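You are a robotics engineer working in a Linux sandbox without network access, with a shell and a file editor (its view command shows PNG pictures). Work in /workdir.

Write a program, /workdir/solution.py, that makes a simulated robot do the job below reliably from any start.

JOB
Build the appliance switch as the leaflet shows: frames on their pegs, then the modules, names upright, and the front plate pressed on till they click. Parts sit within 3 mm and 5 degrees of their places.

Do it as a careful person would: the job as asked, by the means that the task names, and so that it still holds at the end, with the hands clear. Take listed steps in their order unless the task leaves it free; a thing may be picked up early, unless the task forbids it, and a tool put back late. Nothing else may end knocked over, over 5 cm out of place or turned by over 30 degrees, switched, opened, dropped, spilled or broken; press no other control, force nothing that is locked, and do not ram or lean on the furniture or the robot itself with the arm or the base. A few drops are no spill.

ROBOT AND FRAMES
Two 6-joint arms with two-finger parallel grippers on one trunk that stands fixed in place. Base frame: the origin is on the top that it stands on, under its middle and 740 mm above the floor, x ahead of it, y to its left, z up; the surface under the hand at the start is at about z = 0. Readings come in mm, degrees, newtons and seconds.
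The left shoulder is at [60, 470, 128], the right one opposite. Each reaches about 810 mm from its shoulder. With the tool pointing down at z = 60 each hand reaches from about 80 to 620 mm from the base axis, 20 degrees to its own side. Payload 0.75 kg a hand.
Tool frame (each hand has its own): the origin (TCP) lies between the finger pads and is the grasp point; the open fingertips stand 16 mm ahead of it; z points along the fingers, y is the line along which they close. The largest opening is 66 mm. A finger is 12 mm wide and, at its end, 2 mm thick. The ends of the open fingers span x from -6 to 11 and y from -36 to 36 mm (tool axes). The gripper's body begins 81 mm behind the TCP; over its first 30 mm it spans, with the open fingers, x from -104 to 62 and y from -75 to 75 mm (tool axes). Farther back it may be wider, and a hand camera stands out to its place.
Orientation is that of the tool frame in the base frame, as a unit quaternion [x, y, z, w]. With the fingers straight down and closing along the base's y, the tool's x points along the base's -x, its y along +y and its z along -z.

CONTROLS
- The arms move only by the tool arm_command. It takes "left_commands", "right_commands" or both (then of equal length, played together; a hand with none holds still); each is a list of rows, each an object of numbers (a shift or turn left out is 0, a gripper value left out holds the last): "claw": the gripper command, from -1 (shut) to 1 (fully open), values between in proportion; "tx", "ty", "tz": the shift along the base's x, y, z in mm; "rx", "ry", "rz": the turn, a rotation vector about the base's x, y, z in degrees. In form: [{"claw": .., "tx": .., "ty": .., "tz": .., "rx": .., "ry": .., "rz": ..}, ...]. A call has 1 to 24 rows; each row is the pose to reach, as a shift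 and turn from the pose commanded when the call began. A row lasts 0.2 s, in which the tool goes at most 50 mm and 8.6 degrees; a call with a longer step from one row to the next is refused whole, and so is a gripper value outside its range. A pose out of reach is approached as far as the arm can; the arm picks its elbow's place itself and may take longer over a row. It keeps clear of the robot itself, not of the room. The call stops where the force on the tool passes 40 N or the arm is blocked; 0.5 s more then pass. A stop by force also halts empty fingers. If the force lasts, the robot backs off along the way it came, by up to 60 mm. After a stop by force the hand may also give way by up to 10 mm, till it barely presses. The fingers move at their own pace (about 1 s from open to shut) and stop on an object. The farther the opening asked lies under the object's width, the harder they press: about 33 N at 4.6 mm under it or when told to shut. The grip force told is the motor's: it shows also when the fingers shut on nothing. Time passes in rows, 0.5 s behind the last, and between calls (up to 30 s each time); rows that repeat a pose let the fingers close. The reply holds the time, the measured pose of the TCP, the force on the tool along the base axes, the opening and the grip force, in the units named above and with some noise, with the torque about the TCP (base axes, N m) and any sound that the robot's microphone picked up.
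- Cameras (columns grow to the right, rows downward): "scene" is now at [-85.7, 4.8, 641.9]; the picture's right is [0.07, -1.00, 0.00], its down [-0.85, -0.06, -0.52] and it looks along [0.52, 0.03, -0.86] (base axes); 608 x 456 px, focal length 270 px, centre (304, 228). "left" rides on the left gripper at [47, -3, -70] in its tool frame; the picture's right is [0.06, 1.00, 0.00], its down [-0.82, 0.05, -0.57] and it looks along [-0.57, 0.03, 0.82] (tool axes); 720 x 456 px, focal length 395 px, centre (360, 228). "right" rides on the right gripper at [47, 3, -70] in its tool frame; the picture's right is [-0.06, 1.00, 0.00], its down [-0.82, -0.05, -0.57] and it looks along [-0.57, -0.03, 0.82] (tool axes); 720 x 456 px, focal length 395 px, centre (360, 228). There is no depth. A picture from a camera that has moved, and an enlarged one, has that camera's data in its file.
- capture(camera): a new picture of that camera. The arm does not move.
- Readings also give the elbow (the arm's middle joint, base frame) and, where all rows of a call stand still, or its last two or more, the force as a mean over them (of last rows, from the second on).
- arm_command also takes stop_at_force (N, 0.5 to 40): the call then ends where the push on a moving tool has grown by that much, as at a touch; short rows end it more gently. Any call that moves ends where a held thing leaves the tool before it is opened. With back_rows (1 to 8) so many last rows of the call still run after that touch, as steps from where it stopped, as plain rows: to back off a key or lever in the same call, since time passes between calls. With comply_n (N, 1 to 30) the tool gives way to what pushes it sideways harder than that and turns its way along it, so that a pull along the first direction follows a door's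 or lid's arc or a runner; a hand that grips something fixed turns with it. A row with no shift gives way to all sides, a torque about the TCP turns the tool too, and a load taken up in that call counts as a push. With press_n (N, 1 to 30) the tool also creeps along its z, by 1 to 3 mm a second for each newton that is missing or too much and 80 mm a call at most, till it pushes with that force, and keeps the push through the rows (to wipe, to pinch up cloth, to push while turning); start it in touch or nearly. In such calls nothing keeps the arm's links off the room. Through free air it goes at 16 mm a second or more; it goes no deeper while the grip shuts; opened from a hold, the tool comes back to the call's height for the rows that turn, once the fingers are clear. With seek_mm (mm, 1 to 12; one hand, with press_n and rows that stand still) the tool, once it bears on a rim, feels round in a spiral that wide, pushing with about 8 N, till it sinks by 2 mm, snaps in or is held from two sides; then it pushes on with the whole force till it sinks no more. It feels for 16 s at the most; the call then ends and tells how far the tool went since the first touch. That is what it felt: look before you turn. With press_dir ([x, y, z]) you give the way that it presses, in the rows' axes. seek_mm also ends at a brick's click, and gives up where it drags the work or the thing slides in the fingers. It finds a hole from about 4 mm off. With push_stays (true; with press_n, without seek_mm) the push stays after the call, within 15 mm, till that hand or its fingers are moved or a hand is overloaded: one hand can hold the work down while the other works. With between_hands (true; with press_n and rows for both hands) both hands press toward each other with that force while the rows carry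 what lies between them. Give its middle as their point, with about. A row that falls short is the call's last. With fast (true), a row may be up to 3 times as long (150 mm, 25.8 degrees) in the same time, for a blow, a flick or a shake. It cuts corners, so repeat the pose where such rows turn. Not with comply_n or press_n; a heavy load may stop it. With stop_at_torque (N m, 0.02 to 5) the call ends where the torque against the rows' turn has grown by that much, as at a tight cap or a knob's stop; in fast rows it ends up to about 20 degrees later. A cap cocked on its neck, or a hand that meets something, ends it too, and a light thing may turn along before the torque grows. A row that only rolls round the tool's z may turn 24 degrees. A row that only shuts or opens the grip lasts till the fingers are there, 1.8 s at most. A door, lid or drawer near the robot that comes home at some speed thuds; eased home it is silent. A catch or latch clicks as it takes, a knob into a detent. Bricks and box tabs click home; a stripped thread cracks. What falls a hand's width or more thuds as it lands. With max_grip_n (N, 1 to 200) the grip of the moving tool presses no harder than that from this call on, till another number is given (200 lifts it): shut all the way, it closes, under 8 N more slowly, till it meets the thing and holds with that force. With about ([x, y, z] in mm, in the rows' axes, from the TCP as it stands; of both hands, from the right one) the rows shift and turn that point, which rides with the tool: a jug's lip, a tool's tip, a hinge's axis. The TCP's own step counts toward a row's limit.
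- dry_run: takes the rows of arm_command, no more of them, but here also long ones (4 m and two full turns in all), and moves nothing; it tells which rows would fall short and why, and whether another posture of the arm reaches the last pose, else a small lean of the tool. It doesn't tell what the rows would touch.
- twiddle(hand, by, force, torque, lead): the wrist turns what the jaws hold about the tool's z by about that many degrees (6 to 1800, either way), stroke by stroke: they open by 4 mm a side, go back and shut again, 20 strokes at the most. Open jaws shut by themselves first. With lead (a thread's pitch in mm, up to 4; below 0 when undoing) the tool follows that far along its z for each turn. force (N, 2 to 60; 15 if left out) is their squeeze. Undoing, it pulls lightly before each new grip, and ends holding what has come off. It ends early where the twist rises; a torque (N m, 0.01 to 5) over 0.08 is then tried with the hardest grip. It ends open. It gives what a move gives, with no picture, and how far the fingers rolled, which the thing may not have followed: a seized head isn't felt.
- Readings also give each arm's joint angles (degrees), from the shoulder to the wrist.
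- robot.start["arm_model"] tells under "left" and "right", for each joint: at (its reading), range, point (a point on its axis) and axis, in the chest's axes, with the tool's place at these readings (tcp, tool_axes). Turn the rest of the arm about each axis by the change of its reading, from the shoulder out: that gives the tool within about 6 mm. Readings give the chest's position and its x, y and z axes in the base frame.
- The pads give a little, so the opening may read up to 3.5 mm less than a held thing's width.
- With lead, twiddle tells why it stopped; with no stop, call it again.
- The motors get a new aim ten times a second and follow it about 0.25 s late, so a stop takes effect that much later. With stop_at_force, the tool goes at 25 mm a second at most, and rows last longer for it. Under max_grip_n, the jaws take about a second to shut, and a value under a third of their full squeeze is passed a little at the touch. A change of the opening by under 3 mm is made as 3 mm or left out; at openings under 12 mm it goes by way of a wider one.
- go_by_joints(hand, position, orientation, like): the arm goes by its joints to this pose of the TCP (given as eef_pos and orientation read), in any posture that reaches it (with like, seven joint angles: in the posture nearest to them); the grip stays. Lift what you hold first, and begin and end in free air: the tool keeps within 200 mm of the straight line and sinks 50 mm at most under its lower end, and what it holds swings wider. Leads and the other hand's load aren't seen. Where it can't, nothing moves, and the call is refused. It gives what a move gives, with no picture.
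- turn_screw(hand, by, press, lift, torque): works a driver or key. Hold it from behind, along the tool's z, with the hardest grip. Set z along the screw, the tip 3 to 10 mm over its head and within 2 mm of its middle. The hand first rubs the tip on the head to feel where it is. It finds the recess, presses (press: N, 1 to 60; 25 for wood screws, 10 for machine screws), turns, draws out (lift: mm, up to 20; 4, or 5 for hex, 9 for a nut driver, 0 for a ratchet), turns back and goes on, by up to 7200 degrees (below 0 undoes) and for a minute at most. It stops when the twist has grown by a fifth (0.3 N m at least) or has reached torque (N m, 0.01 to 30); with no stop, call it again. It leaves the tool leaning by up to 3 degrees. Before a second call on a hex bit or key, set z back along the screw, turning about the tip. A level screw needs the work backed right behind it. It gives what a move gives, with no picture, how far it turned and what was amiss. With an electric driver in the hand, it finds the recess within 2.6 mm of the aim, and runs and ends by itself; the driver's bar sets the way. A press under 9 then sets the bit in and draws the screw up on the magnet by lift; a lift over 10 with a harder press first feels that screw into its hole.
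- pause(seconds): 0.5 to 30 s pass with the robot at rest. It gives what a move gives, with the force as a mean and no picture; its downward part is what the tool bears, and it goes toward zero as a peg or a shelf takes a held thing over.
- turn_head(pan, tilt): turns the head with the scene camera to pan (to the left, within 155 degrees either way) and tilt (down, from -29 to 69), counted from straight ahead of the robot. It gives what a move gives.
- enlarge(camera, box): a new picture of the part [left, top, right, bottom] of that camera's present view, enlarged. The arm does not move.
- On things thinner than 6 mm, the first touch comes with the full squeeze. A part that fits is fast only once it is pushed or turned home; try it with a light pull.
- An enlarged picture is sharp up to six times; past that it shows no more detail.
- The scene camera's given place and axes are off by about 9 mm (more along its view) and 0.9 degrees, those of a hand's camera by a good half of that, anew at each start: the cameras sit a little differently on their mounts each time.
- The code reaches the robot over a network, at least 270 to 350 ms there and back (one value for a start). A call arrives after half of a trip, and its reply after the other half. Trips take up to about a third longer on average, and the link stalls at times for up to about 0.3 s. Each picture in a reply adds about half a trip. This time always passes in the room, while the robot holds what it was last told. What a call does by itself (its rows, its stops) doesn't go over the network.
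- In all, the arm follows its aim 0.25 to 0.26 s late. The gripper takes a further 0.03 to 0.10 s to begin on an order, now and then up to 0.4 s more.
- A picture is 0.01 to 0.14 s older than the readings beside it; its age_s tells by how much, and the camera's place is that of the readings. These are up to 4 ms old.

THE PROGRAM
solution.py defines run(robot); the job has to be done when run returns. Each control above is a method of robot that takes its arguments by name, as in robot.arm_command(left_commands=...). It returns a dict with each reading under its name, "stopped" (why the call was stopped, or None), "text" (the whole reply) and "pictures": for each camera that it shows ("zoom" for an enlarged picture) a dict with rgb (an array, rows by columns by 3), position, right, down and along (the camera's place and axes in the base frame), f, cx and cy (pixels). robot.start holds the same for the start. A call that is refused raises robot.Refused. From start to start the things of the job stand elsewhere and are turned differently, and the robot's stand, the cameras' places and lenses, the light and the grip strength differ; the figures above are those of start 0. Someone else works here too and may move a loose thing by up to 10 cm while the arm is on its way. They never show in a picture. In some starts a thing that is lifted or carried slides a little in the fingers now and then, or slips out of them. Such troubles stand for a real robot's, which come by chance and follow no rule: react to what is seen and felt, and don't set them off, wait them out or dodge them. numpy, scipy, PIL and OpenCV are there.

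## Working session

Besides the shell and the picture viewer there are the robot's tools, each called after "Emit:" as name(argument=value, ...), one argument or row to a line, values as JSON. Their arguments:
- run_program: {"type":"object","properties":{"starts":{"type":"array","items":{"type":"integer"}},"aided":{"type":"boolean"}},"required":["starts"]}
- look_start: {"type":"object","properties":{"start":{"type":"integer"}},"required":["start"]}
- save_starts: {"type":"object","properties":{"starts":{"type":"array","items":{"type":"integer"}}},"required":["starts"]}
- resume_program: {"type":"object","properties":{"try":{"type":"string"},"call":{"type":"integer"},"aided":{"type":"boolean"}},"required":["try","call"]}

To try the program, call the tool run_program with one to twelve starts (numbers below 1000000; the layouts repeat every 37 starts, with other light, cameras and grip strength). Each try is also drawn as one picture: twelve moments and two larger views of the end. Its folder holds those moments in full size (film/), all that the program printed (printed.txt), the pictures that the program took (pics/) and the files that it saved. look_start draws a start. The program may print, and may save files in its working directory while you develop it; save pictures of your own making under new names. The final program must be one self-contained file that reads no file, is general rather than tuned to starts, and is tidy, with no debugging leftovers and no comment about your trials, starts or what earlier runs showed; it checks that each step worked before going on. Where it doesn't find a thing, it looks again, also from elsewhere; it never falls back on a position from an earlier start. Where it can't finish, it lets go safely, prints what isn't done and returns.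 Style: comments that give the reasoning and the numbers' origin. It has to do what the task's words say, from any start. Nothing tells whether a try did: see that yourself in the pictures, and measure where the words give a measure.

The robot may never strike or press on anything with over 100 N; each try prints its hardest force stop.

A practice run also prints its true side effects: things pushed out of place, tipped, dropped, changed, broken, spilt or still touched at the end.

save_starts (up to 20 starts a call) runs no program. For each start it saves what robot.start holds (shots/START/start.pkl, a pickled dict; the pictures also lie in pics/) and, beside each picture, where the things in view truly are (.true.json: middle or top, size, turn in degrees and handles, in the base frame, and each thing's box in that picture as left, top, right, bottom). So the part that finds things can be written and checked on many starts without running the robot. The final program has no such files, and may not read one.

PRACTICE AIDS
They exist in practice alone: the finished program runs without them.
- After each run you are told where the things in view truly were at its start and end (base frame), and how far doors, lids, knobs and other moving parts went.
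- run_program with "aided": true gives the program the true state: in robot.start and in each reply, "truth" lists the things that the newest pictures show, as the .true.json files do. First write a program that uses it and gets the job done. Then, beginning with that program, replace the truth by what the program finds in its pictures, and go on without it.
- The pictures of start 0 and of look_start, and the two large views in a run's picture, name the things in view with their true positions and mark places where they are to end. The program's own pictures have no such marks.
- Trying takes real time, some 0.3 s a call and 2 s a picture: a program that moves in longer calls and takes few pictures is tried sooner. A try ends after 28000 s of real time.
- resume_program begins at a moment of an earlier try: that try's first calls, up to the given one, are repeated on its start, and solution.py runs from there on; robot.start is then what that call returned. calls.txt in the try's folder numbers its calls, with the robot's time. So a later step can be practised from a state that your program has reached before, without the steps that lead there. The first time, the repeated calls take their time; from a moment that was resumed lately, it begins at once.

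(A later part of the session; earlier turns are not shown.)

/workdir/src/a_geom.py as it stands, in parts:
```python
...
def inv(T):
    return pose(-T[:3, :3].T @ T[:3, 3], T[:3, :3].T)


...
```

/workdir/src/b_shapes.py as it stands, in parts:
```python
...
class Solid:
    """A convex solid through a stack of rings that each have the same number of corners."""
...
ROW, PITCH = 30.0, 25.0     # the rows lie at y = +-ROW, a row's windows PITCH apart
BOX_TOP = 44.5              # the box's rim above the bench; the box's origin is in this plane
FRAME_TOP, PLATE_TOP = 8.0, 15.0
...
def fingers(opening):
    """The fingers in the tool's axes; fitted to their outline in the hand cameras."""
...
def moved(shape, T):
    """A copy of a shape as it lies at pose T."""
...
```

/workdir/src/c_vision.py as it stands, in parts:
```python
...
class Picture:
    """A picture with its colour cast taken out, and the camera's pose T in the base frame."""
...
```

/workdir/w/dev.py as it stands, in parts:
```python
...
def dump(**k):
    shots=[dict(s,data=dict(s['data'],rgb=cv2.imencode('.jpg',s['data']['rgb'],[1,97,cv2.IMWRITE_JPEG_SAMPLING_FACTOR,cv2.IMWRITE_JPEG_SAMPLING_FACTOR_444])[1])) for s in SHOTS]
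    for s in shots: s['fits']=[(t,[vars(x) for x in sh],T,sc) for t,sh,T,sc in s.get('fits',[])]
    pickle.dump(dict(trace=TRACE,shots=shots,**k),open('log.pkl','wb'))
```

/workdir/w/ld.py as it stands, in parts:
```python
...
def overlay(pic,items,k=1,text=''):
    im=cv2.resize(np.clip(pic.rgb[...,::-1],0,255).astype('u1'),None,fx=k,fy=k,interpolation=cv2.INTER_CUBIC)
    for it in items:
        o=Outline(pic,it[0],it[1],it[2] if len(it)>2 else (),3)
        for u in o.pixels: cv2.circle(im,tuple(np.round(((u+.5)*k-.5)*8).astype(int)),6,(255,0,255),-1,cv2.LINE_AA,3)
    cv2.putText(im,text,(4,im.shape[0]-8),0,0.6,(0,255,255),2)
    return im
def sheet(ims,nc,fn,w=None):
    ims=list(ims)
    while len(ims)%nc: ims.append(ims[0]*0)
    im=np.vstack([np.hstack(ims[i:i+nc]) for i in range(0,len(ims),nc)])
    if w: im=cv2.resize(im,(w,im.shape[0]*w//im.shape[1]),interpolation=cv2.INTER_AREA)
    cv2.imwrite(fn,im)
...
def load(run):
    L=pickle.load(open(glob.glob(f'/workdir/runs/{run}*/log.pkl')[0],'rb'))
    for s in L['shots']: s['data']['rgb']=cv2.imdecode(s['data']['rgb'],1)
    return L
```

```bash
cd /workdir && cat runs/011_start0/printed.txt | cut -c1-170
```

```text
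0.8157290255360442
0.8571292830107808
0.7282495462674867
0.7974622262613702
0.8178933785750877
0.721394794347771
[295.41 -58.48  44.5 ] -90.10386366475929 2.0351920513187918 [-0.44 -0.03  0.24 -0.08 -0.82 -2.88 -0.   -0.01  0.07 -0.29 -0.22 -0.  ] [-1.81 -0.39  0.18  4.49 -0.84 -2.4
frame seen 0.7530808108109871 [ 5.12  0.43 -1.42 -0.04 -0.03  0.09] [0.05 0.12 0.19 0.15 0.33 0.09]
   at grasp [ 0.02  0.24  0.53  0.05 -0.03  0.11]  [0.39, -1.11, -3.6] open 66.0 []
   shut [ 0.04 -1.15  1.73 -0.29  0.1  -0.06]  [0.51, -1.78, -1.0] open 50.9 []
held 0.7068343632170544 [ 0.03  2.82 -1.13  0.76 -0.29  0.13] [0.03 0.08 0.1  0.11 0.23 0.07] 50.9
 held 0.6306522431628212 [-0.07  0.07  0.2   0.11 -0.04 -0.05]
 box 0.8399765788350639 227 [ 1.01 -0.11 -0.01  0.07 -0.03  0.05] [0.07 0.21 0.09 0.18 0.07 0.08]
 held 0.6253867114853372 [ 0.01  0.   -0.03 -0.05  0.03 -0.01]
 box 0.7613795988907086 204 [ 0.03 -0.35  0.16  0.23  0.   -0.07] [0.09 0.32 0.14 0.26 0.06 0.11]
   aligned in 1 [-0.2   0.15 10.83 -0.42  0.13  0.19]  [-0.1, 0.4, 0.67] open 50.9 []
   down [ 0.69  0.65  8.13 -0.09 -0.18  0.22]  [-2.8, 6.01, 0.07] open 50.9 []
   down [ 0.38  0.95  6.33  0.07 -0.18  0.22]  [-0.53, 1.12, 3.93] open 50.9 []
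   down [-0.83  2.07  1.53  0.07 -0.03  0.12]  [-0.63, -0.11, 1.43] open 50.9 []
   down [-0.42  1.37  0.13 -0.02  0.06  0.19]  [-3.6, 9.41, 1.4] open 50.9 []
   down [-0.32  1.17  0.13 -0.1  -0.02  0.2 ]  [-4.54, 8.92, 3.27] open 50.9 []
   6N [-0.33  1.28  0.04 -0.25 -0.19  0.22]  [2.95, -8.58, 7.08] open 50.9 []
   12N [-0.43  2.08 -0.26 -0.09 -0.2   0.06]  [2.1, -6.71, 10.37] open 50.9 []
   0N [-0.63  2.08 -0.16 -0.09 -0.18  0.22]  [-0.81, 0.81, -3.06] open 50.9 []
   open [-0.63  1.88 -0.46 -0.25 -0.19  0.22]  [2.5, -6.44, -0.42] open 55.9 []
   up [-1.44  3.75 10.13 -0.1  -0.15  0.46]  [-0.03, -0.92, -4.52] open 55.9 []
 check 0.8404645280467085 0.601604576641145 [-0.68 -0.39  0.7   0.31  0.29  0.12] [0.06 0.15 0.3  0.22 0.41 0.1 ]
frame seen 0.7464091004262547 [ 4.24  2.76 -0.93 -0.06 -0.01 -0.26] [0.05 0.12 0.19 0.16 0.33 0.09]
   at grasp [ 0.31  0.63  0.14 -0.11  0.14  0.05]  [1.12, -0.6, 3.14] open 65.9 []
   shut [ 0.32  0.54  0.04 -0.19  0.06  0.06]  [1.66, 0.02, 4.26] open 50.9 []
held 0.6957220200732899 [-0.03  0.82  0.02  0.53 -0.41  0.14] [0.03 0.07 0.08 0.09 0.23 0.06] 50.9
 held 0.6088998527377985 [-0.07  0.06  0.14  0.1   0.11 -0.02]
 box 0.6252121389117954 500 [ 1.37  0.47  0.05  0.06  0.07 -0.03] [0.12 0.1  0.09 0.12 0.09 0.09]
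 held 0.5786981945020493 [ 0.02  0.04 -0.01 -0.06 -0.04  0.  ]
 box 0.6790420388267336 664 [-0.17 -0.28 -0.1  -0.1  -0.3  -0.04] [0.04 0.08 0.06 0.1  0.06 0.06]
   aligned in 8 [-0.63 -0.02 11.3   0.04  0.07 -0.  ]  [1.4, -3.12, -0.86] open 50.9 []
   down [-0.55  1.    5.8   0.12 -0.01  0.01]  [1.29, -3.35, 2.01] open 50.9 []
   down [-0.25  1.02  2.6   0.13  0.    0.08]  [-0.12, -0.14, 2.19] open 50.9 []
   down [-0.15  1.02  0.6   0.13  0.    0.08]  [-0.3, -0.2, 3.84] open 50.9 []
   down [-0.15  1.03  0.21  0.04 -0.09  0.01]  [0.27, -0.32, 7.5] open 50.9 []
   6N [-0.46  1.82  0.3   0.21 -0.08  0.09]  [-2.46, 4.37, 3.39] open 50.9 []
   12N [-0.46  1.92  0.3   0.29 -0.15  0.1 ]  [-0.97, 1.44, 8.63] open 50.9 []
   0N [-0.16  1.63  0.31  0.21 -0.23  0.19]  [2.23, -4.26, -0.27] open 50.9 []
   open [-0.06  1.63  0.41  0.13 -0.31  0.2 ]  [2.36, -4.16, -0.33] open 55.9 []
   up [ 0.13  2.9  12.71  0.05 -0.55  0.22]  [1.05, -0.73, -4.32] open 55.9 []
 check 0.6762882969774698 0.5806210519222677 [-0.26  0.25  0.49  0.51  0.17 -0.04] [0.06 0.16 0.3  0.23 0.44 0.11]
red 0.09388593519907591 0.0371263461556798 [  25.52   28.02   87.07   15.32   69.94 -112.4 ] [ 56.24  28.04  80.76   9.63  59.   -37.75]
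red seen 0.8619645218127301 [ 5.56  1.03 -0.11  0.38  0.05 -0.14] [0.07 0.1  0.21 0.2  0.21 0.19]
   at grasp [-0.47  0.15 -0.24 -0.09  0.2   0.18]  [-8.07, -4.5, -0.18] open 52.0 []
   shut [-0.89  0.08 -0.06 -0.19  0.25  0.2 ]  [-8.02, -4.56, 0.1] open 32.8 []
held 0.6911872150548715 [ 0.25 -0.32 -0.35 -0.06  0.09 -0.18] [0.07 0.08 0.15 0.17 0.17 0.19] 32.8
 held 0.8089854139191865 [ 0.04  0.04 -0.08 -0.23 -0.05  0.01]
 box 0.5734875594936109 727 [ 0.69 -0.37 -1.52  0.17 -0.23  0.08] [0.09 0.11 0.16 0.14 0.08 0.1 ]
 held 0.7857239113151931 [ 0.02 -0.01  0.02  0.01 -0.06 -0.04]
 box 0.5360528403381616 806 [-0.02 -0.11  0.4  -0.25 -0.   -0.05] [0.08 0.13 0.21 0.25 0.08 0.12]
   aligned in 8 [-0.02 -0.04 24.22  0.17  0.08  0.14]  [3.71, 6.3, 1.14] open 32.8 []
   down [ 0.3  -0.35 20.79 -0.08  0.18  0.05]  [-1.01, -2.6, 1.84] open 32.8 []
   down [-0.21  0.63 20.24  0.24  0.17 -0.05]  [2.59, 2.19, 9.4] open 32.8 []
   6N [-1.34 -0.86 16.07 -0.18  0.25  0.  ]  [0.05, 0.98, 1.0] open 32.8 []
   10N [-1.78 -0.51 15.28 -0.42  0.49  0.13]  [-0.53, -0.19, 3.5] open 32.8 []
   14N [-1.81 -1.5  13.85 -0.66  0.6  -0.02]  [1.38, 2.61, 6.49] open 32.8 []
   18N [-1.89 -2.38 10.06 -1.31  0.78  0.08]  [4.63, 8.21, 9.14] open 32.8 []
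   23N [-2.   -2.49  9.83 -1.39  0.69  0.15]  [4.08, 8.62, 12.71] open 32.8 []
   28N [-1.99 -2.5   9.63 -1.31  0.61  0.13]  [4.97, 10.7, 16.26] open 32.8 []
   0N [-1.97 -2.38  9.36 -1.3   0.76  0.16]  [3.47, 5.18, -5.87] open 32.8 []
   open [-2.17 -0.99 12.47 -0.66  0.76 -0.01]  [2.62, 3.63, -3.01] open 43.8 []
 check 0.5087425330678339 0.7853290037847356 [ 1.47 -0.83 10.    0.35  4.59 -0.21] [0.08 0.15 0.24 0.34 0.35 0.25]
black 0.10562422957232623 0.044761626171776064 [ 36.86  11.53 114.02  16.25  46.07 118.4 ] [ 53.93  23.26  89.07  10.58  55.89 139.  ]
black seen 0.9232165177127232 [ 3.41  2.63  0.67 -0.13  0.49  0.5 ] [0.04 0.07 0.2  0.33 0.22 0.13]
   at grasp [ 1.05  0.57 -0.28  0.27 -0.39 -0.08]  [3.02, 2.75, -0.71] open 51.8 []
   shut [ 1.37  0.17 -0.33  0.02 -0.42 -0.24]  [2.01, 1.57, -0.17] open 32.8 []
held 0.7698510783584634 [-0.03 -1.12 -0.37  0.    0.13 -0.3 ] [0.07 0.04 0.21 0.38 0.3  0.12] 32.8
 held 0.7451079238405891 [ 0.02 -0.01 -0.27  0.91 -0.08  0.15]
 box 0.46707264438222146 990 [-1.87  0.71 -0.5   0.03  0.49 -0.37] [0.09 0.09 0.15 0.13 0.14 0.09]
 held 0.7476179510846435 [-0.03 -0.08  0.05 -0.61  0.13 -0.2 ]
 box 0.44219283331455633 1074 [ 0.15  0.2  -0.05  0.21 -0.04 -0.09] [0.08 0.07 0.12 0.12 0.11 0.08]
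   aligned in 4 [-0.11 -0.09 25.37  0.03  0.04 -0.03]  [4.39, 6.39, -0.93] open 32.8 []
   down [-0.07  0.03 21.99  0.33 -0.13 -0.28]  [0.84, 2.07, 3.88] open 32.8 []
   down [ 0.03  0.53 21.98  0.33 -0.12 -0.28]  [-1.91, -2.51, 5.07] open 32.8 []
   6N [ 0.16 -0.29 21.39  0.41 -0.24 -0.15]  [2.11, 2.85, 5.15] open 32.8 []
   10N [-0.34 -1.08 20.8  -0.   -0.3  -0.14]  [2.59, 4.31, 8.44] open 32.8 []
   14N [-0.53 -1.99 17.07 -0.25 -0.24 -0.  ]  [5.31, 8.18, 8.75] open 32.8 []
   18N [-0.59 -2.56 14.51 -0.73 -0.07  0.1 ]  [3.54, 5.61, 8.65] open 32.8 []
   23N [-0.75 -3.26 13.95 -0.98 -0.15  0.18]  [6.51, 9.84, 14.47] open 32.8 []
   28N [-0.7  -3.44 13.72 -1.22 -0.05  0.21]  [3.11, 5.71, 15.77] open 32.8 []
   0N [-0.42 -3.32 13.71 -0.96  0.2  -0.01]  [2.04, 1.93, -3.21] open 32.8 []
   open [-0.12 -2.43 14.39 -0.56  0.31 -0.34]  [1.48, 1.64, -2.95] open 43.8 []
 check 0.4744592602913961 0.8317586771108962 [ 2.81 -1.01 13.74  1.08  2.81 -0.  ] [0.08 0.05 0.33 0.29 0.38 0.18]
blue 0.5536828677821641 0.4043774213328404 [ -2.76  16.46 111.39  37.2   55.43  72.74] [ 47.33  15.08 106.44  31.8   39.94 116.08]
blue seen 0.8385708956655942 [ 2.7   1.97  2.04 -0.39  0.45  0.12] [0.05 0.06 0.23 0.23 0.25 0.16]
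   at grasp [-0.53 -0.37  0.06  0.12  0.12  0.04]  [4.18, -0.6, -2.06] open 51.8 []
   shut [-0.62  0.37 -0.55  0.09 -0.03 -0.02]  [5.31, -0.26, -0.63] open 32.8 []
held 0.7178127616258412 [ 0.01  0.18 -0.61  0.87 -0.01  0.02] [0.06 0.09 0.18 0.36 0.25 0.12] 32.8
 held 0.8539702082021267 [ 0.   -0.06  0.17 -0.09  0.04 -0.03]
 box 0.45971638894831995 966 [-1.76  1.03  0.27 -0.06  0.46  0.08] [0.09 0.08 0.15 0.14 0.13 0.11]
 held 0.8386068392074371 [ 0.03 -0.03 -0.1  -0.09 -0.11 -0.06]
 box 0.4712509100202696 1022 [ 0.2  -0.15 -0.22  0.23  0.04 -0.27] [0.07 0.06 0.12 0.13 0.1  0.09]
   aligned in 8 [ 0.21 -0.23 25.04  0.2  -0.17  0.11]  [-4.13, -4.77, -0.72] open 32.8 []
   down [ 0.52 -0.23 23.42  0.35 -0.28 -0.21]  [0.7, -0.3, 4.08] open 32.8 []
   down [-0.16 -0.04 20.93  0.11  0.05  0.13]  [-4.41, -7.04, -0.16] open 32.8 []
   down [ 0.48 -0.05 18.6   0.26 -0.11 -0.03]  [0.9, -0.47, 3.23] open 32.8 []
   down [-0.04 -0.04 17.16  0.08 -0.12  0.04]  [-0.28, -1.61, 4.35] open 32.8 []
   down [ 0.22  0.16 16.07  0.38 -0.29 -0.12]  [0.74, -0.51, 5.64] open 32.8 []
   down [ 0.31  0.2  15.89  0.32 -0.34  0.37]  [-4.85, -6.52, 4.2] open 32.8 []
   6N [ 0.18  0.1  15.77  0.24 -0.46  0.51]  [1.52, 2.87, 3.99] open 32.8 []
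   10N [-0.27  0.04 15.24  0.07 -0.51  0.75]  [2.98, 4.85, 6.13] open 32.8 []
   14N [-0.22 -1.03 12.48 -0.34 -0.44  0.85]  [4.15, 6.11, 7.13] open 32.8 []
   18N [-0.08 -2.37 10.24 -0.74 -0.18  0.84]  [3.62, 6.92, 9.23] open 32.8 []
   23N [-0.18 -2.37 10.14 -0.74 -0.18  0.84]  [8.64, 12.86, 13.39] open 32.8 []
   28N [-0.25 -2.47 10.   -0.93 -0.39  1.04]  [6.67, 12.23, 15.23] open 32.9 []
   0N [-0.14 -2.3   9.64 -0.67 -0.31  0.96]  [5.56, 4.54, -3.72] open 32.8 []
   open [-0.45 -0.44 12.38  0.08  0.02  0.54]  [3.99, 4.04, -2.43] open 43.8 []
 check 0.4575252530949692 0.7907740585918157 [ 1.39 -0.87 10.04  0.21  5.3  -0.07] [0.09 0.09 0.41 0.39 0.4  0.21]
green 0.4843638283060444 0.4259710761222033 [  10.9    22.1   101.22   34.8    61.17 -107.49] [ 45.47  12.58 109.32  32.63  40.47 -66.3 ]
green seen 0.8651286788326005 [ 4.76 -0.08  0.33  0.36 -0.16 -0.18] [0.04 0.16 0.17 0.17 0.21 0.23]
   at grasp [-0.69  0.16  0.12  0.31 -0.14  0.23]  [1.41, -0.1, 2.9] open 51.8 []
   shut [-1.18  1.17  0.02  0.31 -0.13  0.23]  [1.01, -0.11, 2.68] open 32.8 []
held 0.7106604667850583 [ 0.11 -0.74 -0.42 -0.23  0.16 -0.19] [0.04 0.11 0.11 0.15 0.18 0.24] 32.8
 held 0.7210216639138148 [ 0.03 -0.   -0.03 -0.16 -0.1  -0.05]
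 box 0.5995586652176313 625 [ 0.83 -0.46 -0.31  0.   -0.21 -0.14] [0.08 0.17 0.09 0.16 0.1  0.11]
 held 0.7237286869328566 [-0.01  0.09 -0.11 -0.11  0.08 -0.07]
 box 0.5699579076102655 707 [-0.13 -0.36 -0.11 -0.02 -0.03 -0.04] [0.07 0.14 0.07 0.14 0.07 0.09]
   aligned in 8 [-1.09 -0.02 25.43  0.03  0.11  0.33]  [-2.93, -2.63, -2.71] open 32.8 []
   down [ 0.11  0.29 22.08 -0.08  0.07  0.12]  [0.25, 0.53, 3.22] open 32.8 []
   down [ 0.02  1.02 21.69  0.16  0.   -0.  ]  [-0.16, -0.98, 6.57] open 32.8 []
   6N [-1.21  0.29 20.78  0.01  0.12  0.19]  [0.22, 0.56, 5.1] open 32.8 []
   10N [-1.53  0.23 20.63 -0.32  0.17  0.14]  [0.8, 1.49, 7.78] open 32.8 []
   14N [-1.63  0.23 20.53 -0.32  0.17  0.14]  [4.45, 6.55, 12.83] open 32.8 []
   18N [-1.83  0.24 20.42 -0.34  0.15  0.21]  [3.5, 6.34, 15.14] open 32.8 []
   23N [-2.07 -2.15 13.67 -1.4   0.27  0.74]  [7.24, 9.8, 13.53] open 32.8 []
   28N [-2.12 -2.54 13.34 -1.58  0.31  0.66]  [6.25, 11.31, 16.51] open 32.8 []
   0N [-2.12 -2.44 13.24 -1.58  0.31  0.66]  [1.79, 1.02, -5.9] open 32.8 []
   open [-1.77  0.5  17.43 -0.25  0.43  0.01]  [1.99, 2.05, -4.09] open 43.8 []
 check 0.47871189963860306 0.19469075460576105 [ 0.61 -3.12 -0.1   0.15  0.63 -0.29] [0.13 0.85 0.6  1.06 0.97 1.02]
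fuse 0.0 0.0 [ 69.7   -4.09 133.21   0.    50.88  -7.3 ] [ 65.6   31.68  73.66   0.    74.66 -24.29]
fuse seen 0.8757480937663981 [ 5.    2.46  0.82 -0.09 -0.21 -0.34] [0.05 0.07 0.22 0.17 0.28 0.17]
   at grasp [ 0.28 -0.1   0.2  -0.02 -0.01  0.04]  [0.96, 0.47, 3.22] open 51.8 []
   shut [ 0.09  0.19  0.1  -0.02 -0.01  0.04]  [0.25, -1.27, 3.6] open 32.8 []
held 0.7752869381383424 [-0.11 -0.69 -0.85 -0.18 -0.28 -0.18] [0.05 0.06 0.15 0.13 0.25 0.14] 32.8
 held 0.7236838266207842 [ 0.   -0.07  0.18 -0.06 -0.02  0.04]
 box 0.33514680692087384 976 [ 0.62  2.64 -0.52 -0.21 -0.25  0.05] [0.11 0.15 0.23 0.31 0.13 0.17]
 held 0.7312795823226143 [-0.01 -0.01 -0.01 -0.07  0.03 -0.01]
 box 0.33173184648355747 1085 [-0.03  0.34 -0.17  0.01 -0.03 -0.01] [0.09 0.12 0.16 0.16 0.11 0.18]
   aligned in 5 [ 0.07 -0.11 24.69 -0.11 -0.1   0.12]  [1.28, 4.49, -2.59] open 32.8 []
   down [-0.62 -0.29 22.53 -0.12  0.06 -0.07]  [-1.63, -3.53, 2.26] open 32.8 []
   down [-0.59 -0.51 22.57  0.37 -0.13  0.04]  [1.45, 5.77, 10.54] open 32.8 []
   6N [-0.58 -0.41 22.57  0.37 -0.13  0.05]  [-1.08, -3.53, 3.97] open 32.8 []
   10N [-0.58 -0.59 22.5   0.45 -0.06 -0.12]  [0.88, 1.7, 10.99] open 32.8 []
   14N [-0.57 -0.68 22.53  0.54  0.02 -0.13]  [1.87, 4.44, 16.3] open 32.8 []
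   18N [-0.49 -1.48 22.01  0.38  0.02 -0.13]  [-1.05, -3.76, 16.15] open 32.8 []
   23N [-0.51 -1.79 21.88  0.29 -0.05 -0.13]  [0.48, 1.29, 23.21] open 32.8 []
   28N [-0.54 -2.89 21.46  0.13 -0.05 -0.14]  [2.48, 4.27, 30.27] open 32.8 []
   0N [-0.62 -2.01 21.35  0.2  -0.13 -0.14]  [-0.21, -1.06, -1.24] open 32.8 []
   open [-1.27 -2.65 22.68 -0.1   0.21 -0.1 ]  [-1.87, -4.81, -2.3] open 43.8 []
 check 0.3498129478697457 0.30652666058154715 [ -1.14  -2.51   2.29  -0.71 -11.52   0.29] [0.1  0.14 0.47 0.56 1.04 0.36]
fuse 0.0 0.0 [ 40.62   5.21 121.46   0.    53.33 -91.38] [ 64.36  27.23  81.19   0.    71.58 -25.53]
fuse seen 0.8794013048702948 [ 4.86  2.35  0.84  0.12  0.06 -0.53] [0.05 0.06 0.22 0.22 0.23 0.15]
   at grasp [ 0.5  -0.05  0.25  0.2  -0.08 -0.06]  [0.45, 1.09, 3.16] open 51.8 []
   shut [ 0.05  0.09 -0.2   0.3   0.11 -0.06]  [1.42, 2.11, 4.29] open 32.8 []
held 0.757953089055972 [ 0.2  -0.26 -0.49 -0.38 -0.13 -0.16] [0.06 0.05 0.15 0.2  0.21 0.15] 32.8
 held 0.6455181126534301 [ 0.05 -0.01 -0.17 -0.21 -0.25 -0.13]
 box 0.35907971692763585 1029 [ 0.57 -0.01 -0.35 -0.1  -0.21  0.04] [0.09 0.1  0.14 0.13 0.12 0.12]
Traceback (most recent call last):
  File "solution.py", line 831, in run
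    try: go(robot)
         ~~^^^^^^^
  File "solution.py", line 860, in go
    T,b,H=place(R,kind,H,box,built,local,(22,3),22); c=R.clicks; q0=R.q
          ~~~~~^^^^^^^^^^^^^^^^^^^^^^^^^^^^^^^^^^^^
  File "solution.py", line 811, in place
    a.move(shifted(goal@inv(H),Z*(depth+h)),1.0,8,5)
    ~~~~~~^^^^^^^^^^^^^^^^^^^^^^^^^^^^^^^^^^^^^^^^^^
  File "solution.py", line 723, in move
    self.follow(self.line(self.T, T, pace), touching)
    ~~~~~~~~~~~^^^^^^^^^^^^^^^^^^^^^^^^^^^^^^^^^^^^^^
  File "solution.py", line 702, in follow
    self.play(aims + aims[-1:] * 2)     # two rows more let the arm settle before it is read
    ~~~~~~~~~^^^^^^^^^^^^^^^^^^^^^^
  File "solution.py", line 692, in play
    raise Trouble("the %s arm stopped: %s" % (self.name, reply["stopped"]))
<run_path>.Trouble: the right arm stopped: stopped in row 5 (right hand): the force on the tool passed its limit at 41 N (the readings are from after the stop); the comma
```

View /workdir/runs/011_start0/film.png

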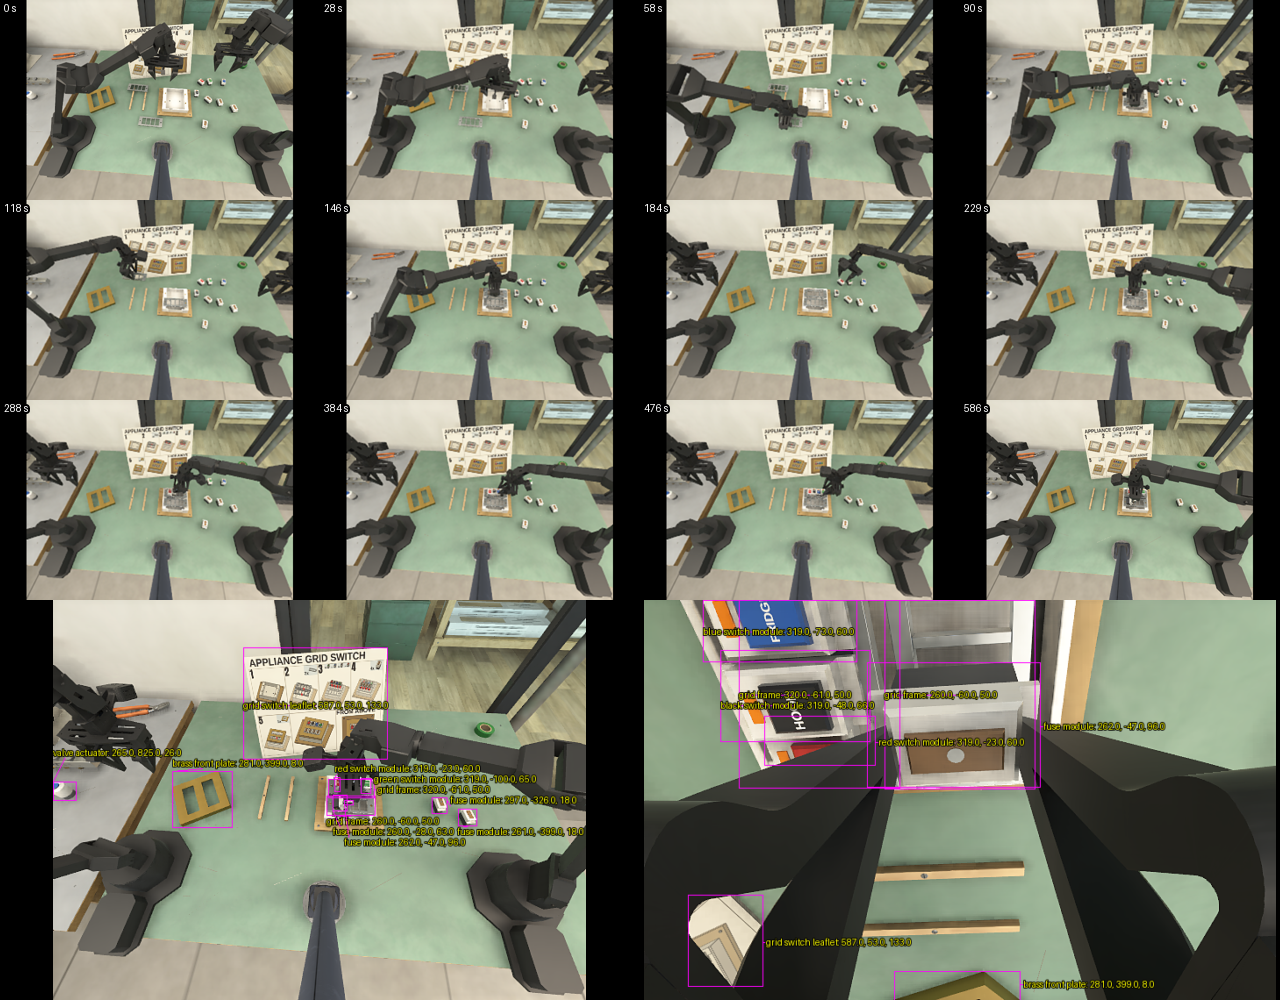

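```bash
cd /workdir && ls runs/011_start0/pics | wc -l && cat > w/t10.py <<'E'
exec(open('/workdir/w/ld.py').read())
L=load('011'); S=L['shots']
for i,s in enumerate(S): print(i,s['name'],s['call'],[(f[0],round(f[3],2)) for f in s['fits']])
ims=[S[i]['data']['rgb'][...,::-1].copy() for i in (18,19,20,23,24,25)]
sheet(ims,2,'w/a.png')
E
python w/t10.py
```

```text
94
0 right 2 [('box', np.float64(0.82))]
1 right 3 [('box', np.float64(0.86))]
2 right 4 [('box', np.float64(0.73))]
3 left 6 [('box', np.float64(0.8))]
4 left 7 [('box', np.float64(0.82))]
5 left 8 [('box', np.float64(0.72))]
6 left 11 [('frame', np.float64(0.75))]
7 left 19 [('held', np.float64(0.71))]
8 left 22 [('held', np.float64(0.63)), ('box', np.float64(0.84))]
9 left 24 [('held', np.float64(0.63)), ('box', np.float64(0.76))]
10 left 37 [('box', np.float64(0.84)), ('placed', np.float64(0.6))]
11 left 40 [('frame', np.float64(0.75))]
12 left 46 [('held', np.float64(0.7))]
13 left 51 [('held', np.float64(0.61)), ('box', np.float64(0.63))]
14 left 52 [('held', np.float64(0.58)), ('box', np.float64(0.68))]
15 left 71 [('box', np.float64(0.68)), ('placed', np.float64(0.58))]
16 right 76 [('red', np.float64(0.86))]
17 right 83 [('held', np.float64(0.69))]
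18 right 86 [('held', np.float64(0.81)), ('box', np.float64(0.57))]
19 right 87 [('held', np.float64(0.79)), ('box', np.float64(0.54))]
20 right 107 [('box', np.float64(0.51)), ('placed', np.float64(0.79))]
21 right 112 [('black', np.float64(0.92))]
22 right 122 [('held', np.float64(0.77))]
23 right 125 [('held', np.float64(0.75)), ('box', np.float64(0.47))]
24 right 127 [('held', np.float64(0.75)), ('box', np.float64(0.44))]
25 right 143 [('box', np.float64(0.47)), ('placed', np.float64(0.83))]
26 right 147 [('blue', np.float64(0.84))]
27 right 156 [('held', np.float64(0.72))]
28 right 159 [('held', np.float64(0.85)), ('box', np.float64(0.46))]
29 right 164 [('held', np.float64(0.84)), ('box', np.float64(0.47))]
30 right 188 [('box', np.float64(0.46)), ('placed', np.float64(0.79))]
31 right 193 [('green', np.float64(0.87))]
32 right 198 [('held', np.float64(0.71))]
33 right 200 [('held', np.float64(0.72)), ('box', np.float64(0.6))]
34 right 203 [('held', np.float64(0.72)), ('box', np.float64(0.57))]
35 right 223 [('box', np.float64(0.48)), ('placed', np.float64(0.19))]
36 right 227 [('fuse', np.float64(0.88))]
37 right 233 [('held', np.float64(0.78))]
38 right 236 [('held', np.float64(0.72)), ('box', np.float64(0.34))]
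39 right 237 [('held', np.float64(0.73)), ('box', np.float64(0.33))]
40 right 254 [('box', np.float64(0.35)), ('placed', np.float64(0.31))]
41 right 258 [('fuse', np.float64(0.88))]
42 right 264 [('held', np.float64(0.76))]
43 right 267 [('held', np.float64(0.65)), ('box', np.float64(0.36))]
```

View /workdir/w/a.png

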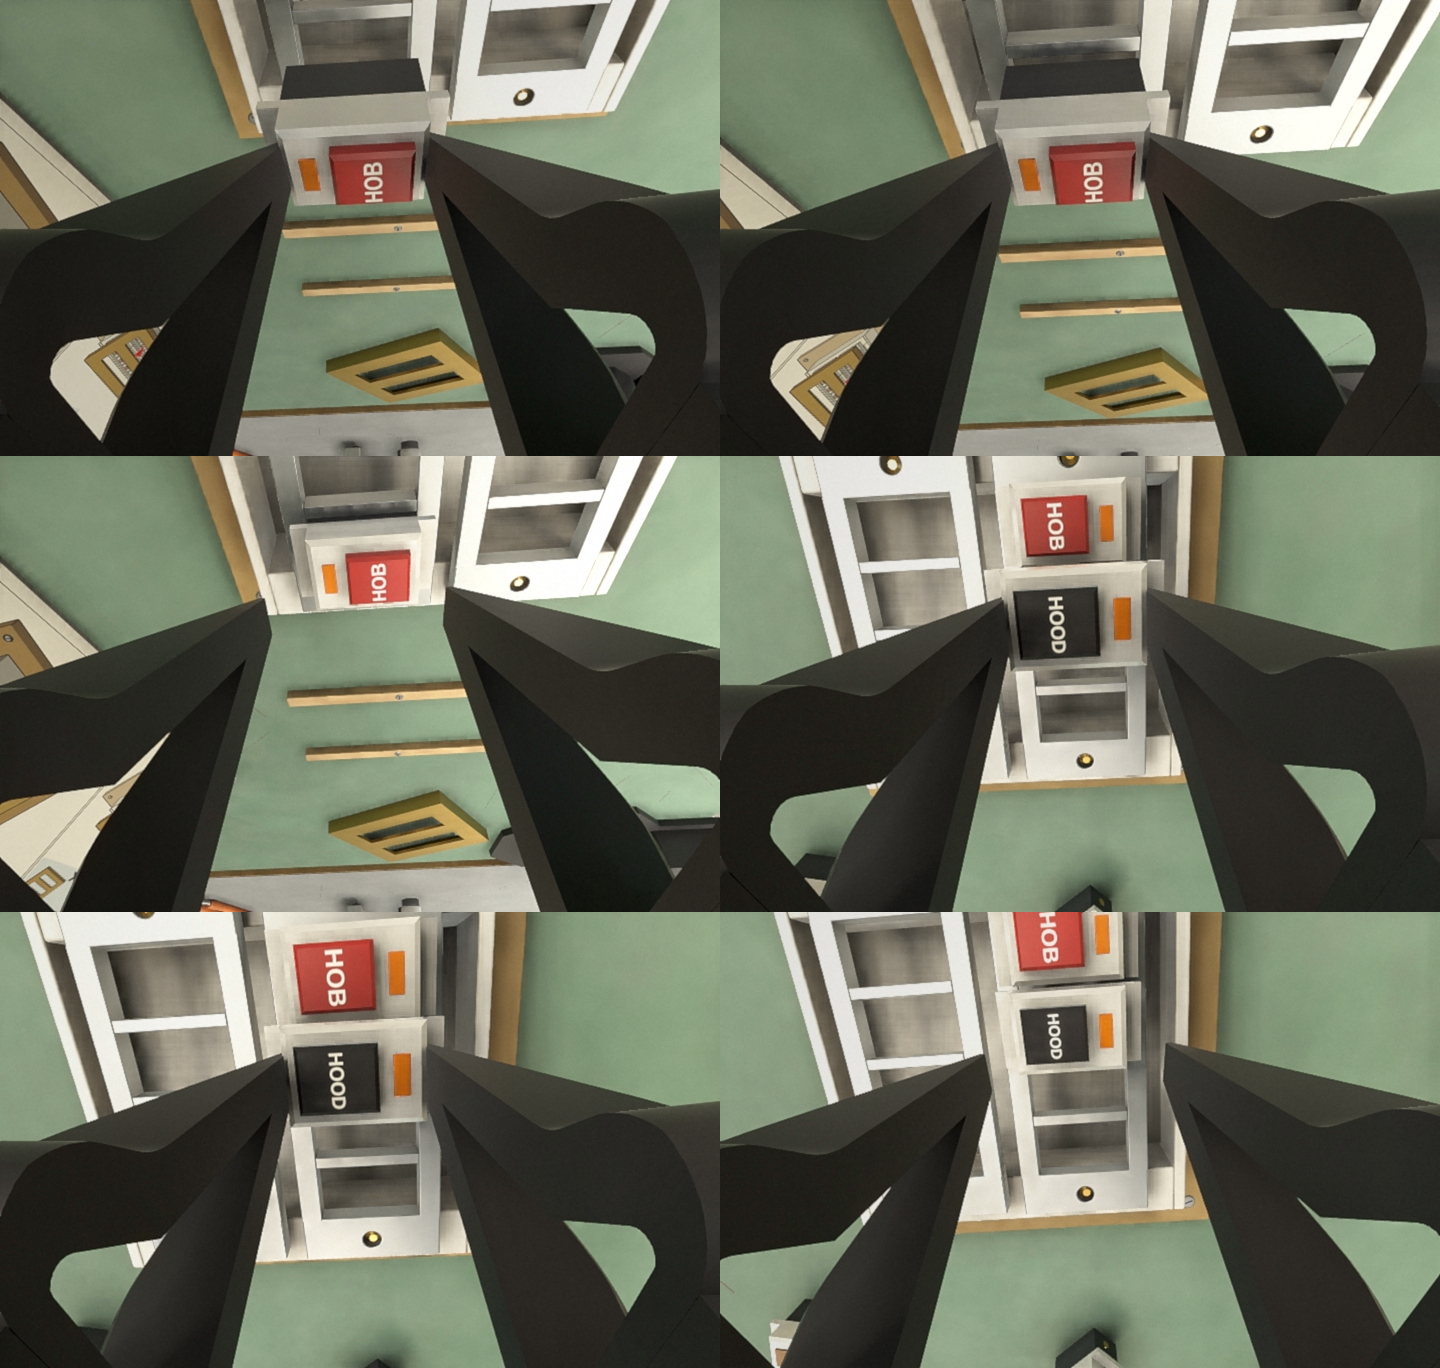

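```bash
cd /workdir && cat >> w/ld.py <<'E'
def unsolid(d):
    s=Solid.__new__(Solid); s.__dict__.update(d); return s
def shotpic(s):
    T=s['T']; return Picture(s['data'],T,s['bench'],moved(fingers(s['opening']),T@inv(s['mount'])))
E
cat > w/t10.py <<'E'
exec(open('/workdir/w/ld.py').read())
L=load('011'); S=L['shots']
ims=[]
for i in (24,34,39,29):
    s=S[i]; p=shotpic(s); F=[([unsolid(d) for d in f[1]],f[2]) for f in s['fits']]
    im=overlay(p,[(F[0][0],F[0][1]),(F[1][0],F[1][1],moved(*F[0]))],2,str(i))
    ims.append(im[:720,200:1200])
sheet(ims,2,'w/a.png')
E
python w/t10.py; sed -n 95,135p runs/011_start0/calls.txt | cut -c1-150
```

```text
95 185.1 s arm_command
96 187.2 s arm_command
97 188.7 s arm_command
98 190.1 s arm_command
99 192.2 s arm_command
100 194.4 s arm_command
101 194.7 s capture
102 199.4 s arm_command
103 201.5 s arm_command
104 202.9 s arm_command
105 203.3 s capture
106 206.3 s arm_command
107 206.6 s capture
108 209.2 s arm_command
109 210.7 s arm_command
110 212.1 s arm_command
111 213.6 s arm_command
112 215.0 s arm_command
113 216.4 s arm_command
114 217.8 s arm_command
115 219.3 s arm_command
116 221.1 s arm_command
117 223.2 s arm_command
118 225.2 s arm_command
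119 227.3 s arm_command
120 229.4 s arm_command
121 231.5 s arm_command
122 233.5 s arm_command
123 235.6 s arm_command
124 237.7 s arm_command
125 238.9 s arm_command
126 241.2 s arm_command
127 242.6 s arm_command
128 242.9 s capture
129 245.2 s arm_command
130 246.8 s arm_command
131 252.6 s arm_command
132 254.4 s arm_command
133 256.5 s arm_command
134 256.8 s capture
135 259.1 s arm_command
```

View /workdir/w/a.png

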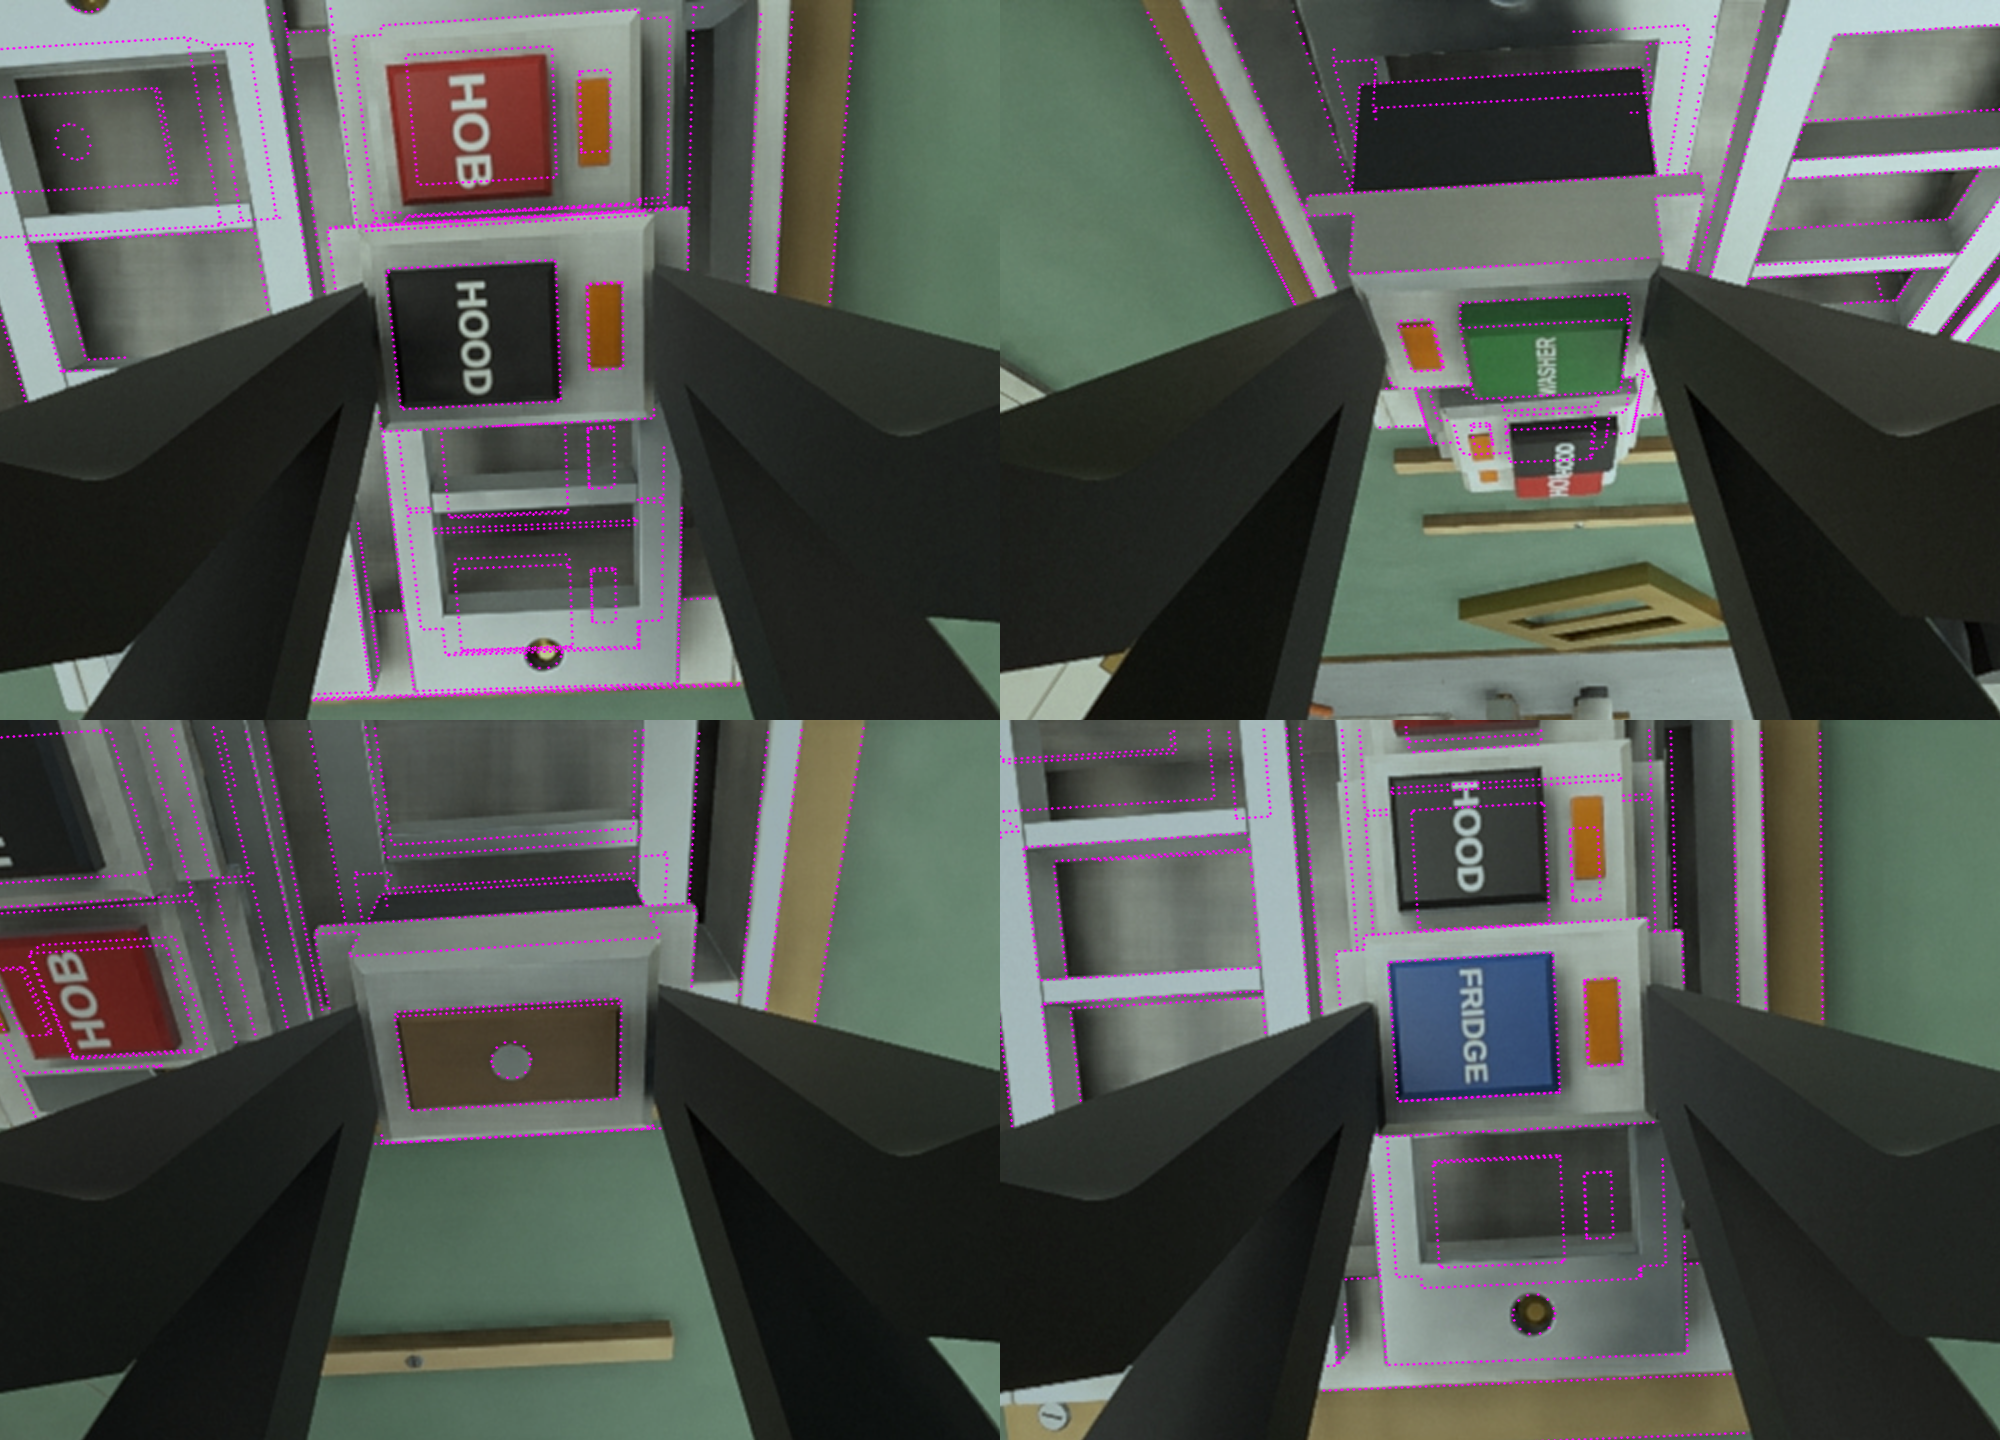

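```bash
cd /workdir && sed -i 's/^BOX_TOP = 44.5 /BOX_TOP = 46.0 /' src/b_shapes.py && grep -n "BOX_TOP" src/*.py && sed -n 7p runs/011_start0/printed.txt && cat > w/t11.py <<'E'
exec(open('/workdir/w/ld.py').read())
np.set_printoptions(precision=5)
L=load('011'); S=L['shots']; Tr=L['trace']
s=S[19]; print(s['call'],len(Tr))
T=s['T']@inv(s['mount']); H=inv(T)@s['fits'][0][2]; box=s['fits'][1][2]
built=[unsolid(d) for d in s['fits'][1][1]]
import pickle
pickle.dump(dict(mount=s['mount'],bench=s['bench'],H=H,box=box,lead=Tr[94][3][-1]-Tr[94][4],q=Tr[94][4]),open('/workdir/w/state.pkl','wb'))
for i in range(85,98): print(i,Tr[i][4],Tr[i][5].split('\n')[0:2])
E
python w/t11.py
```

```text
src/b_shapes.py:79:BOX_TOP = 46.0              # the box's rim above the bench; the box's origin is in this plane
src/b_shapes.py:83:BOX = ([block(0, 0, 100, 95, -BOX_TOP, -34.4, "wood"), block(0, 0, 52.1, 68.1, -34.4, -31, "hollow")]
src/e_motion.py:192:        T = pose((x[0], x[1], BOX_TOP), rot(Z * x[2]))
src/e_motion.py:199:    return pose((x[0], x[1], BOX_TOP), rot(Z * x[2])), worst
[295.41 -58.48  44.5 ] -90.10386366475929 2.0351920513187918 [-0.44 -0.03  0.24 -0.08 -0.82 -2.88 -0.   -0.01  0.07 -0.29 -0.22 -0.  ] [-1.81 -0.39  0.18  4.49 -0.84 -2.42  0.    0.29  0.01  0.15 -0.51  0.  ]
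87 271
85 [ 58.13634  25.89256  75.42269   4.26225  67.1093  -33.77611] ['t: 202.9', 'left_eef_pos: [225.5, 429.4, 229.2]']
86 [ 58.11627  26.57755  78.53897   4.52475  63.08221 -34.57615] ['t: 206.3', 'left_eef_pos: [225.5, 429.5, 229.2]']
87 [ 58.18676  26.58989  78.59226   4.6979   63.11475 -34.8955 ] ['t: 209.2', 'left_eef_pos: [225.4, 429.5, 229.2]']
88 [ 58.13652  26.59284  78.55698   4.83341  63.12975 -34.99286] ['t: 210.7', 'left_eef_pos: [225.4, 429.6, 229.2]']
89 [ 58.07588  26.67211  78.13401   4.84322  63.59383 -34.94229] ['t: 212.1', 'left_eef_pos: [225.4, 429.6, 229.2]']
90 [ 58.06068  26.64733  78.37248   4.85562  63.38214 -34.97883] ['t: 213.6', 'left_eef_pos: [225.4, 429.6, 229.2]']
91 [ 58.08869  26.68154  78.02369   4.31908  63.77275 -34.57079] ['t: 215.0', 'left_eef_pos: [225.4, 429.6, 229.2]']
92 [ 58.04523  26.71834  77.90719   4.59897  63.92414 -34.7039 ] ['t: 216.4', 'left_eef_pos: [225.6, 429.8, 229.3]']
93 [ 58.05278  26.60647  78.07358   5.00403  63.71436 -35.33819] ['t: 217.8', 'left_eef_pos: [225.6, 429.8, 229.3]']
94 [ 57.93231  26.63215  78.44215   5.0018   63.20098 -35.25185] ['t: 219.3', 'left_eef_pos: [225.6, 429.8, 229.3]']
95 [ 57.91291  26.95306  78.54651   4.93254  63.02828 -35.18761] ['t: 221.1', 'left_eef_pos: [225.6, 429.8, 229.3]']
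96 [ 57.96801  26.91493  78.77716   5.12914  62.55478 -35.15195] ['t: 223.2', 'left_eef_pos: [225.5, 429.8, 229.3]']
97 [ 58.04351  27.0265   79.34439   4.96592  62.2614  -35.13535] ['t: 225.2', 'left_eef_pos: [225.5, 429.9, 229.3]']
```

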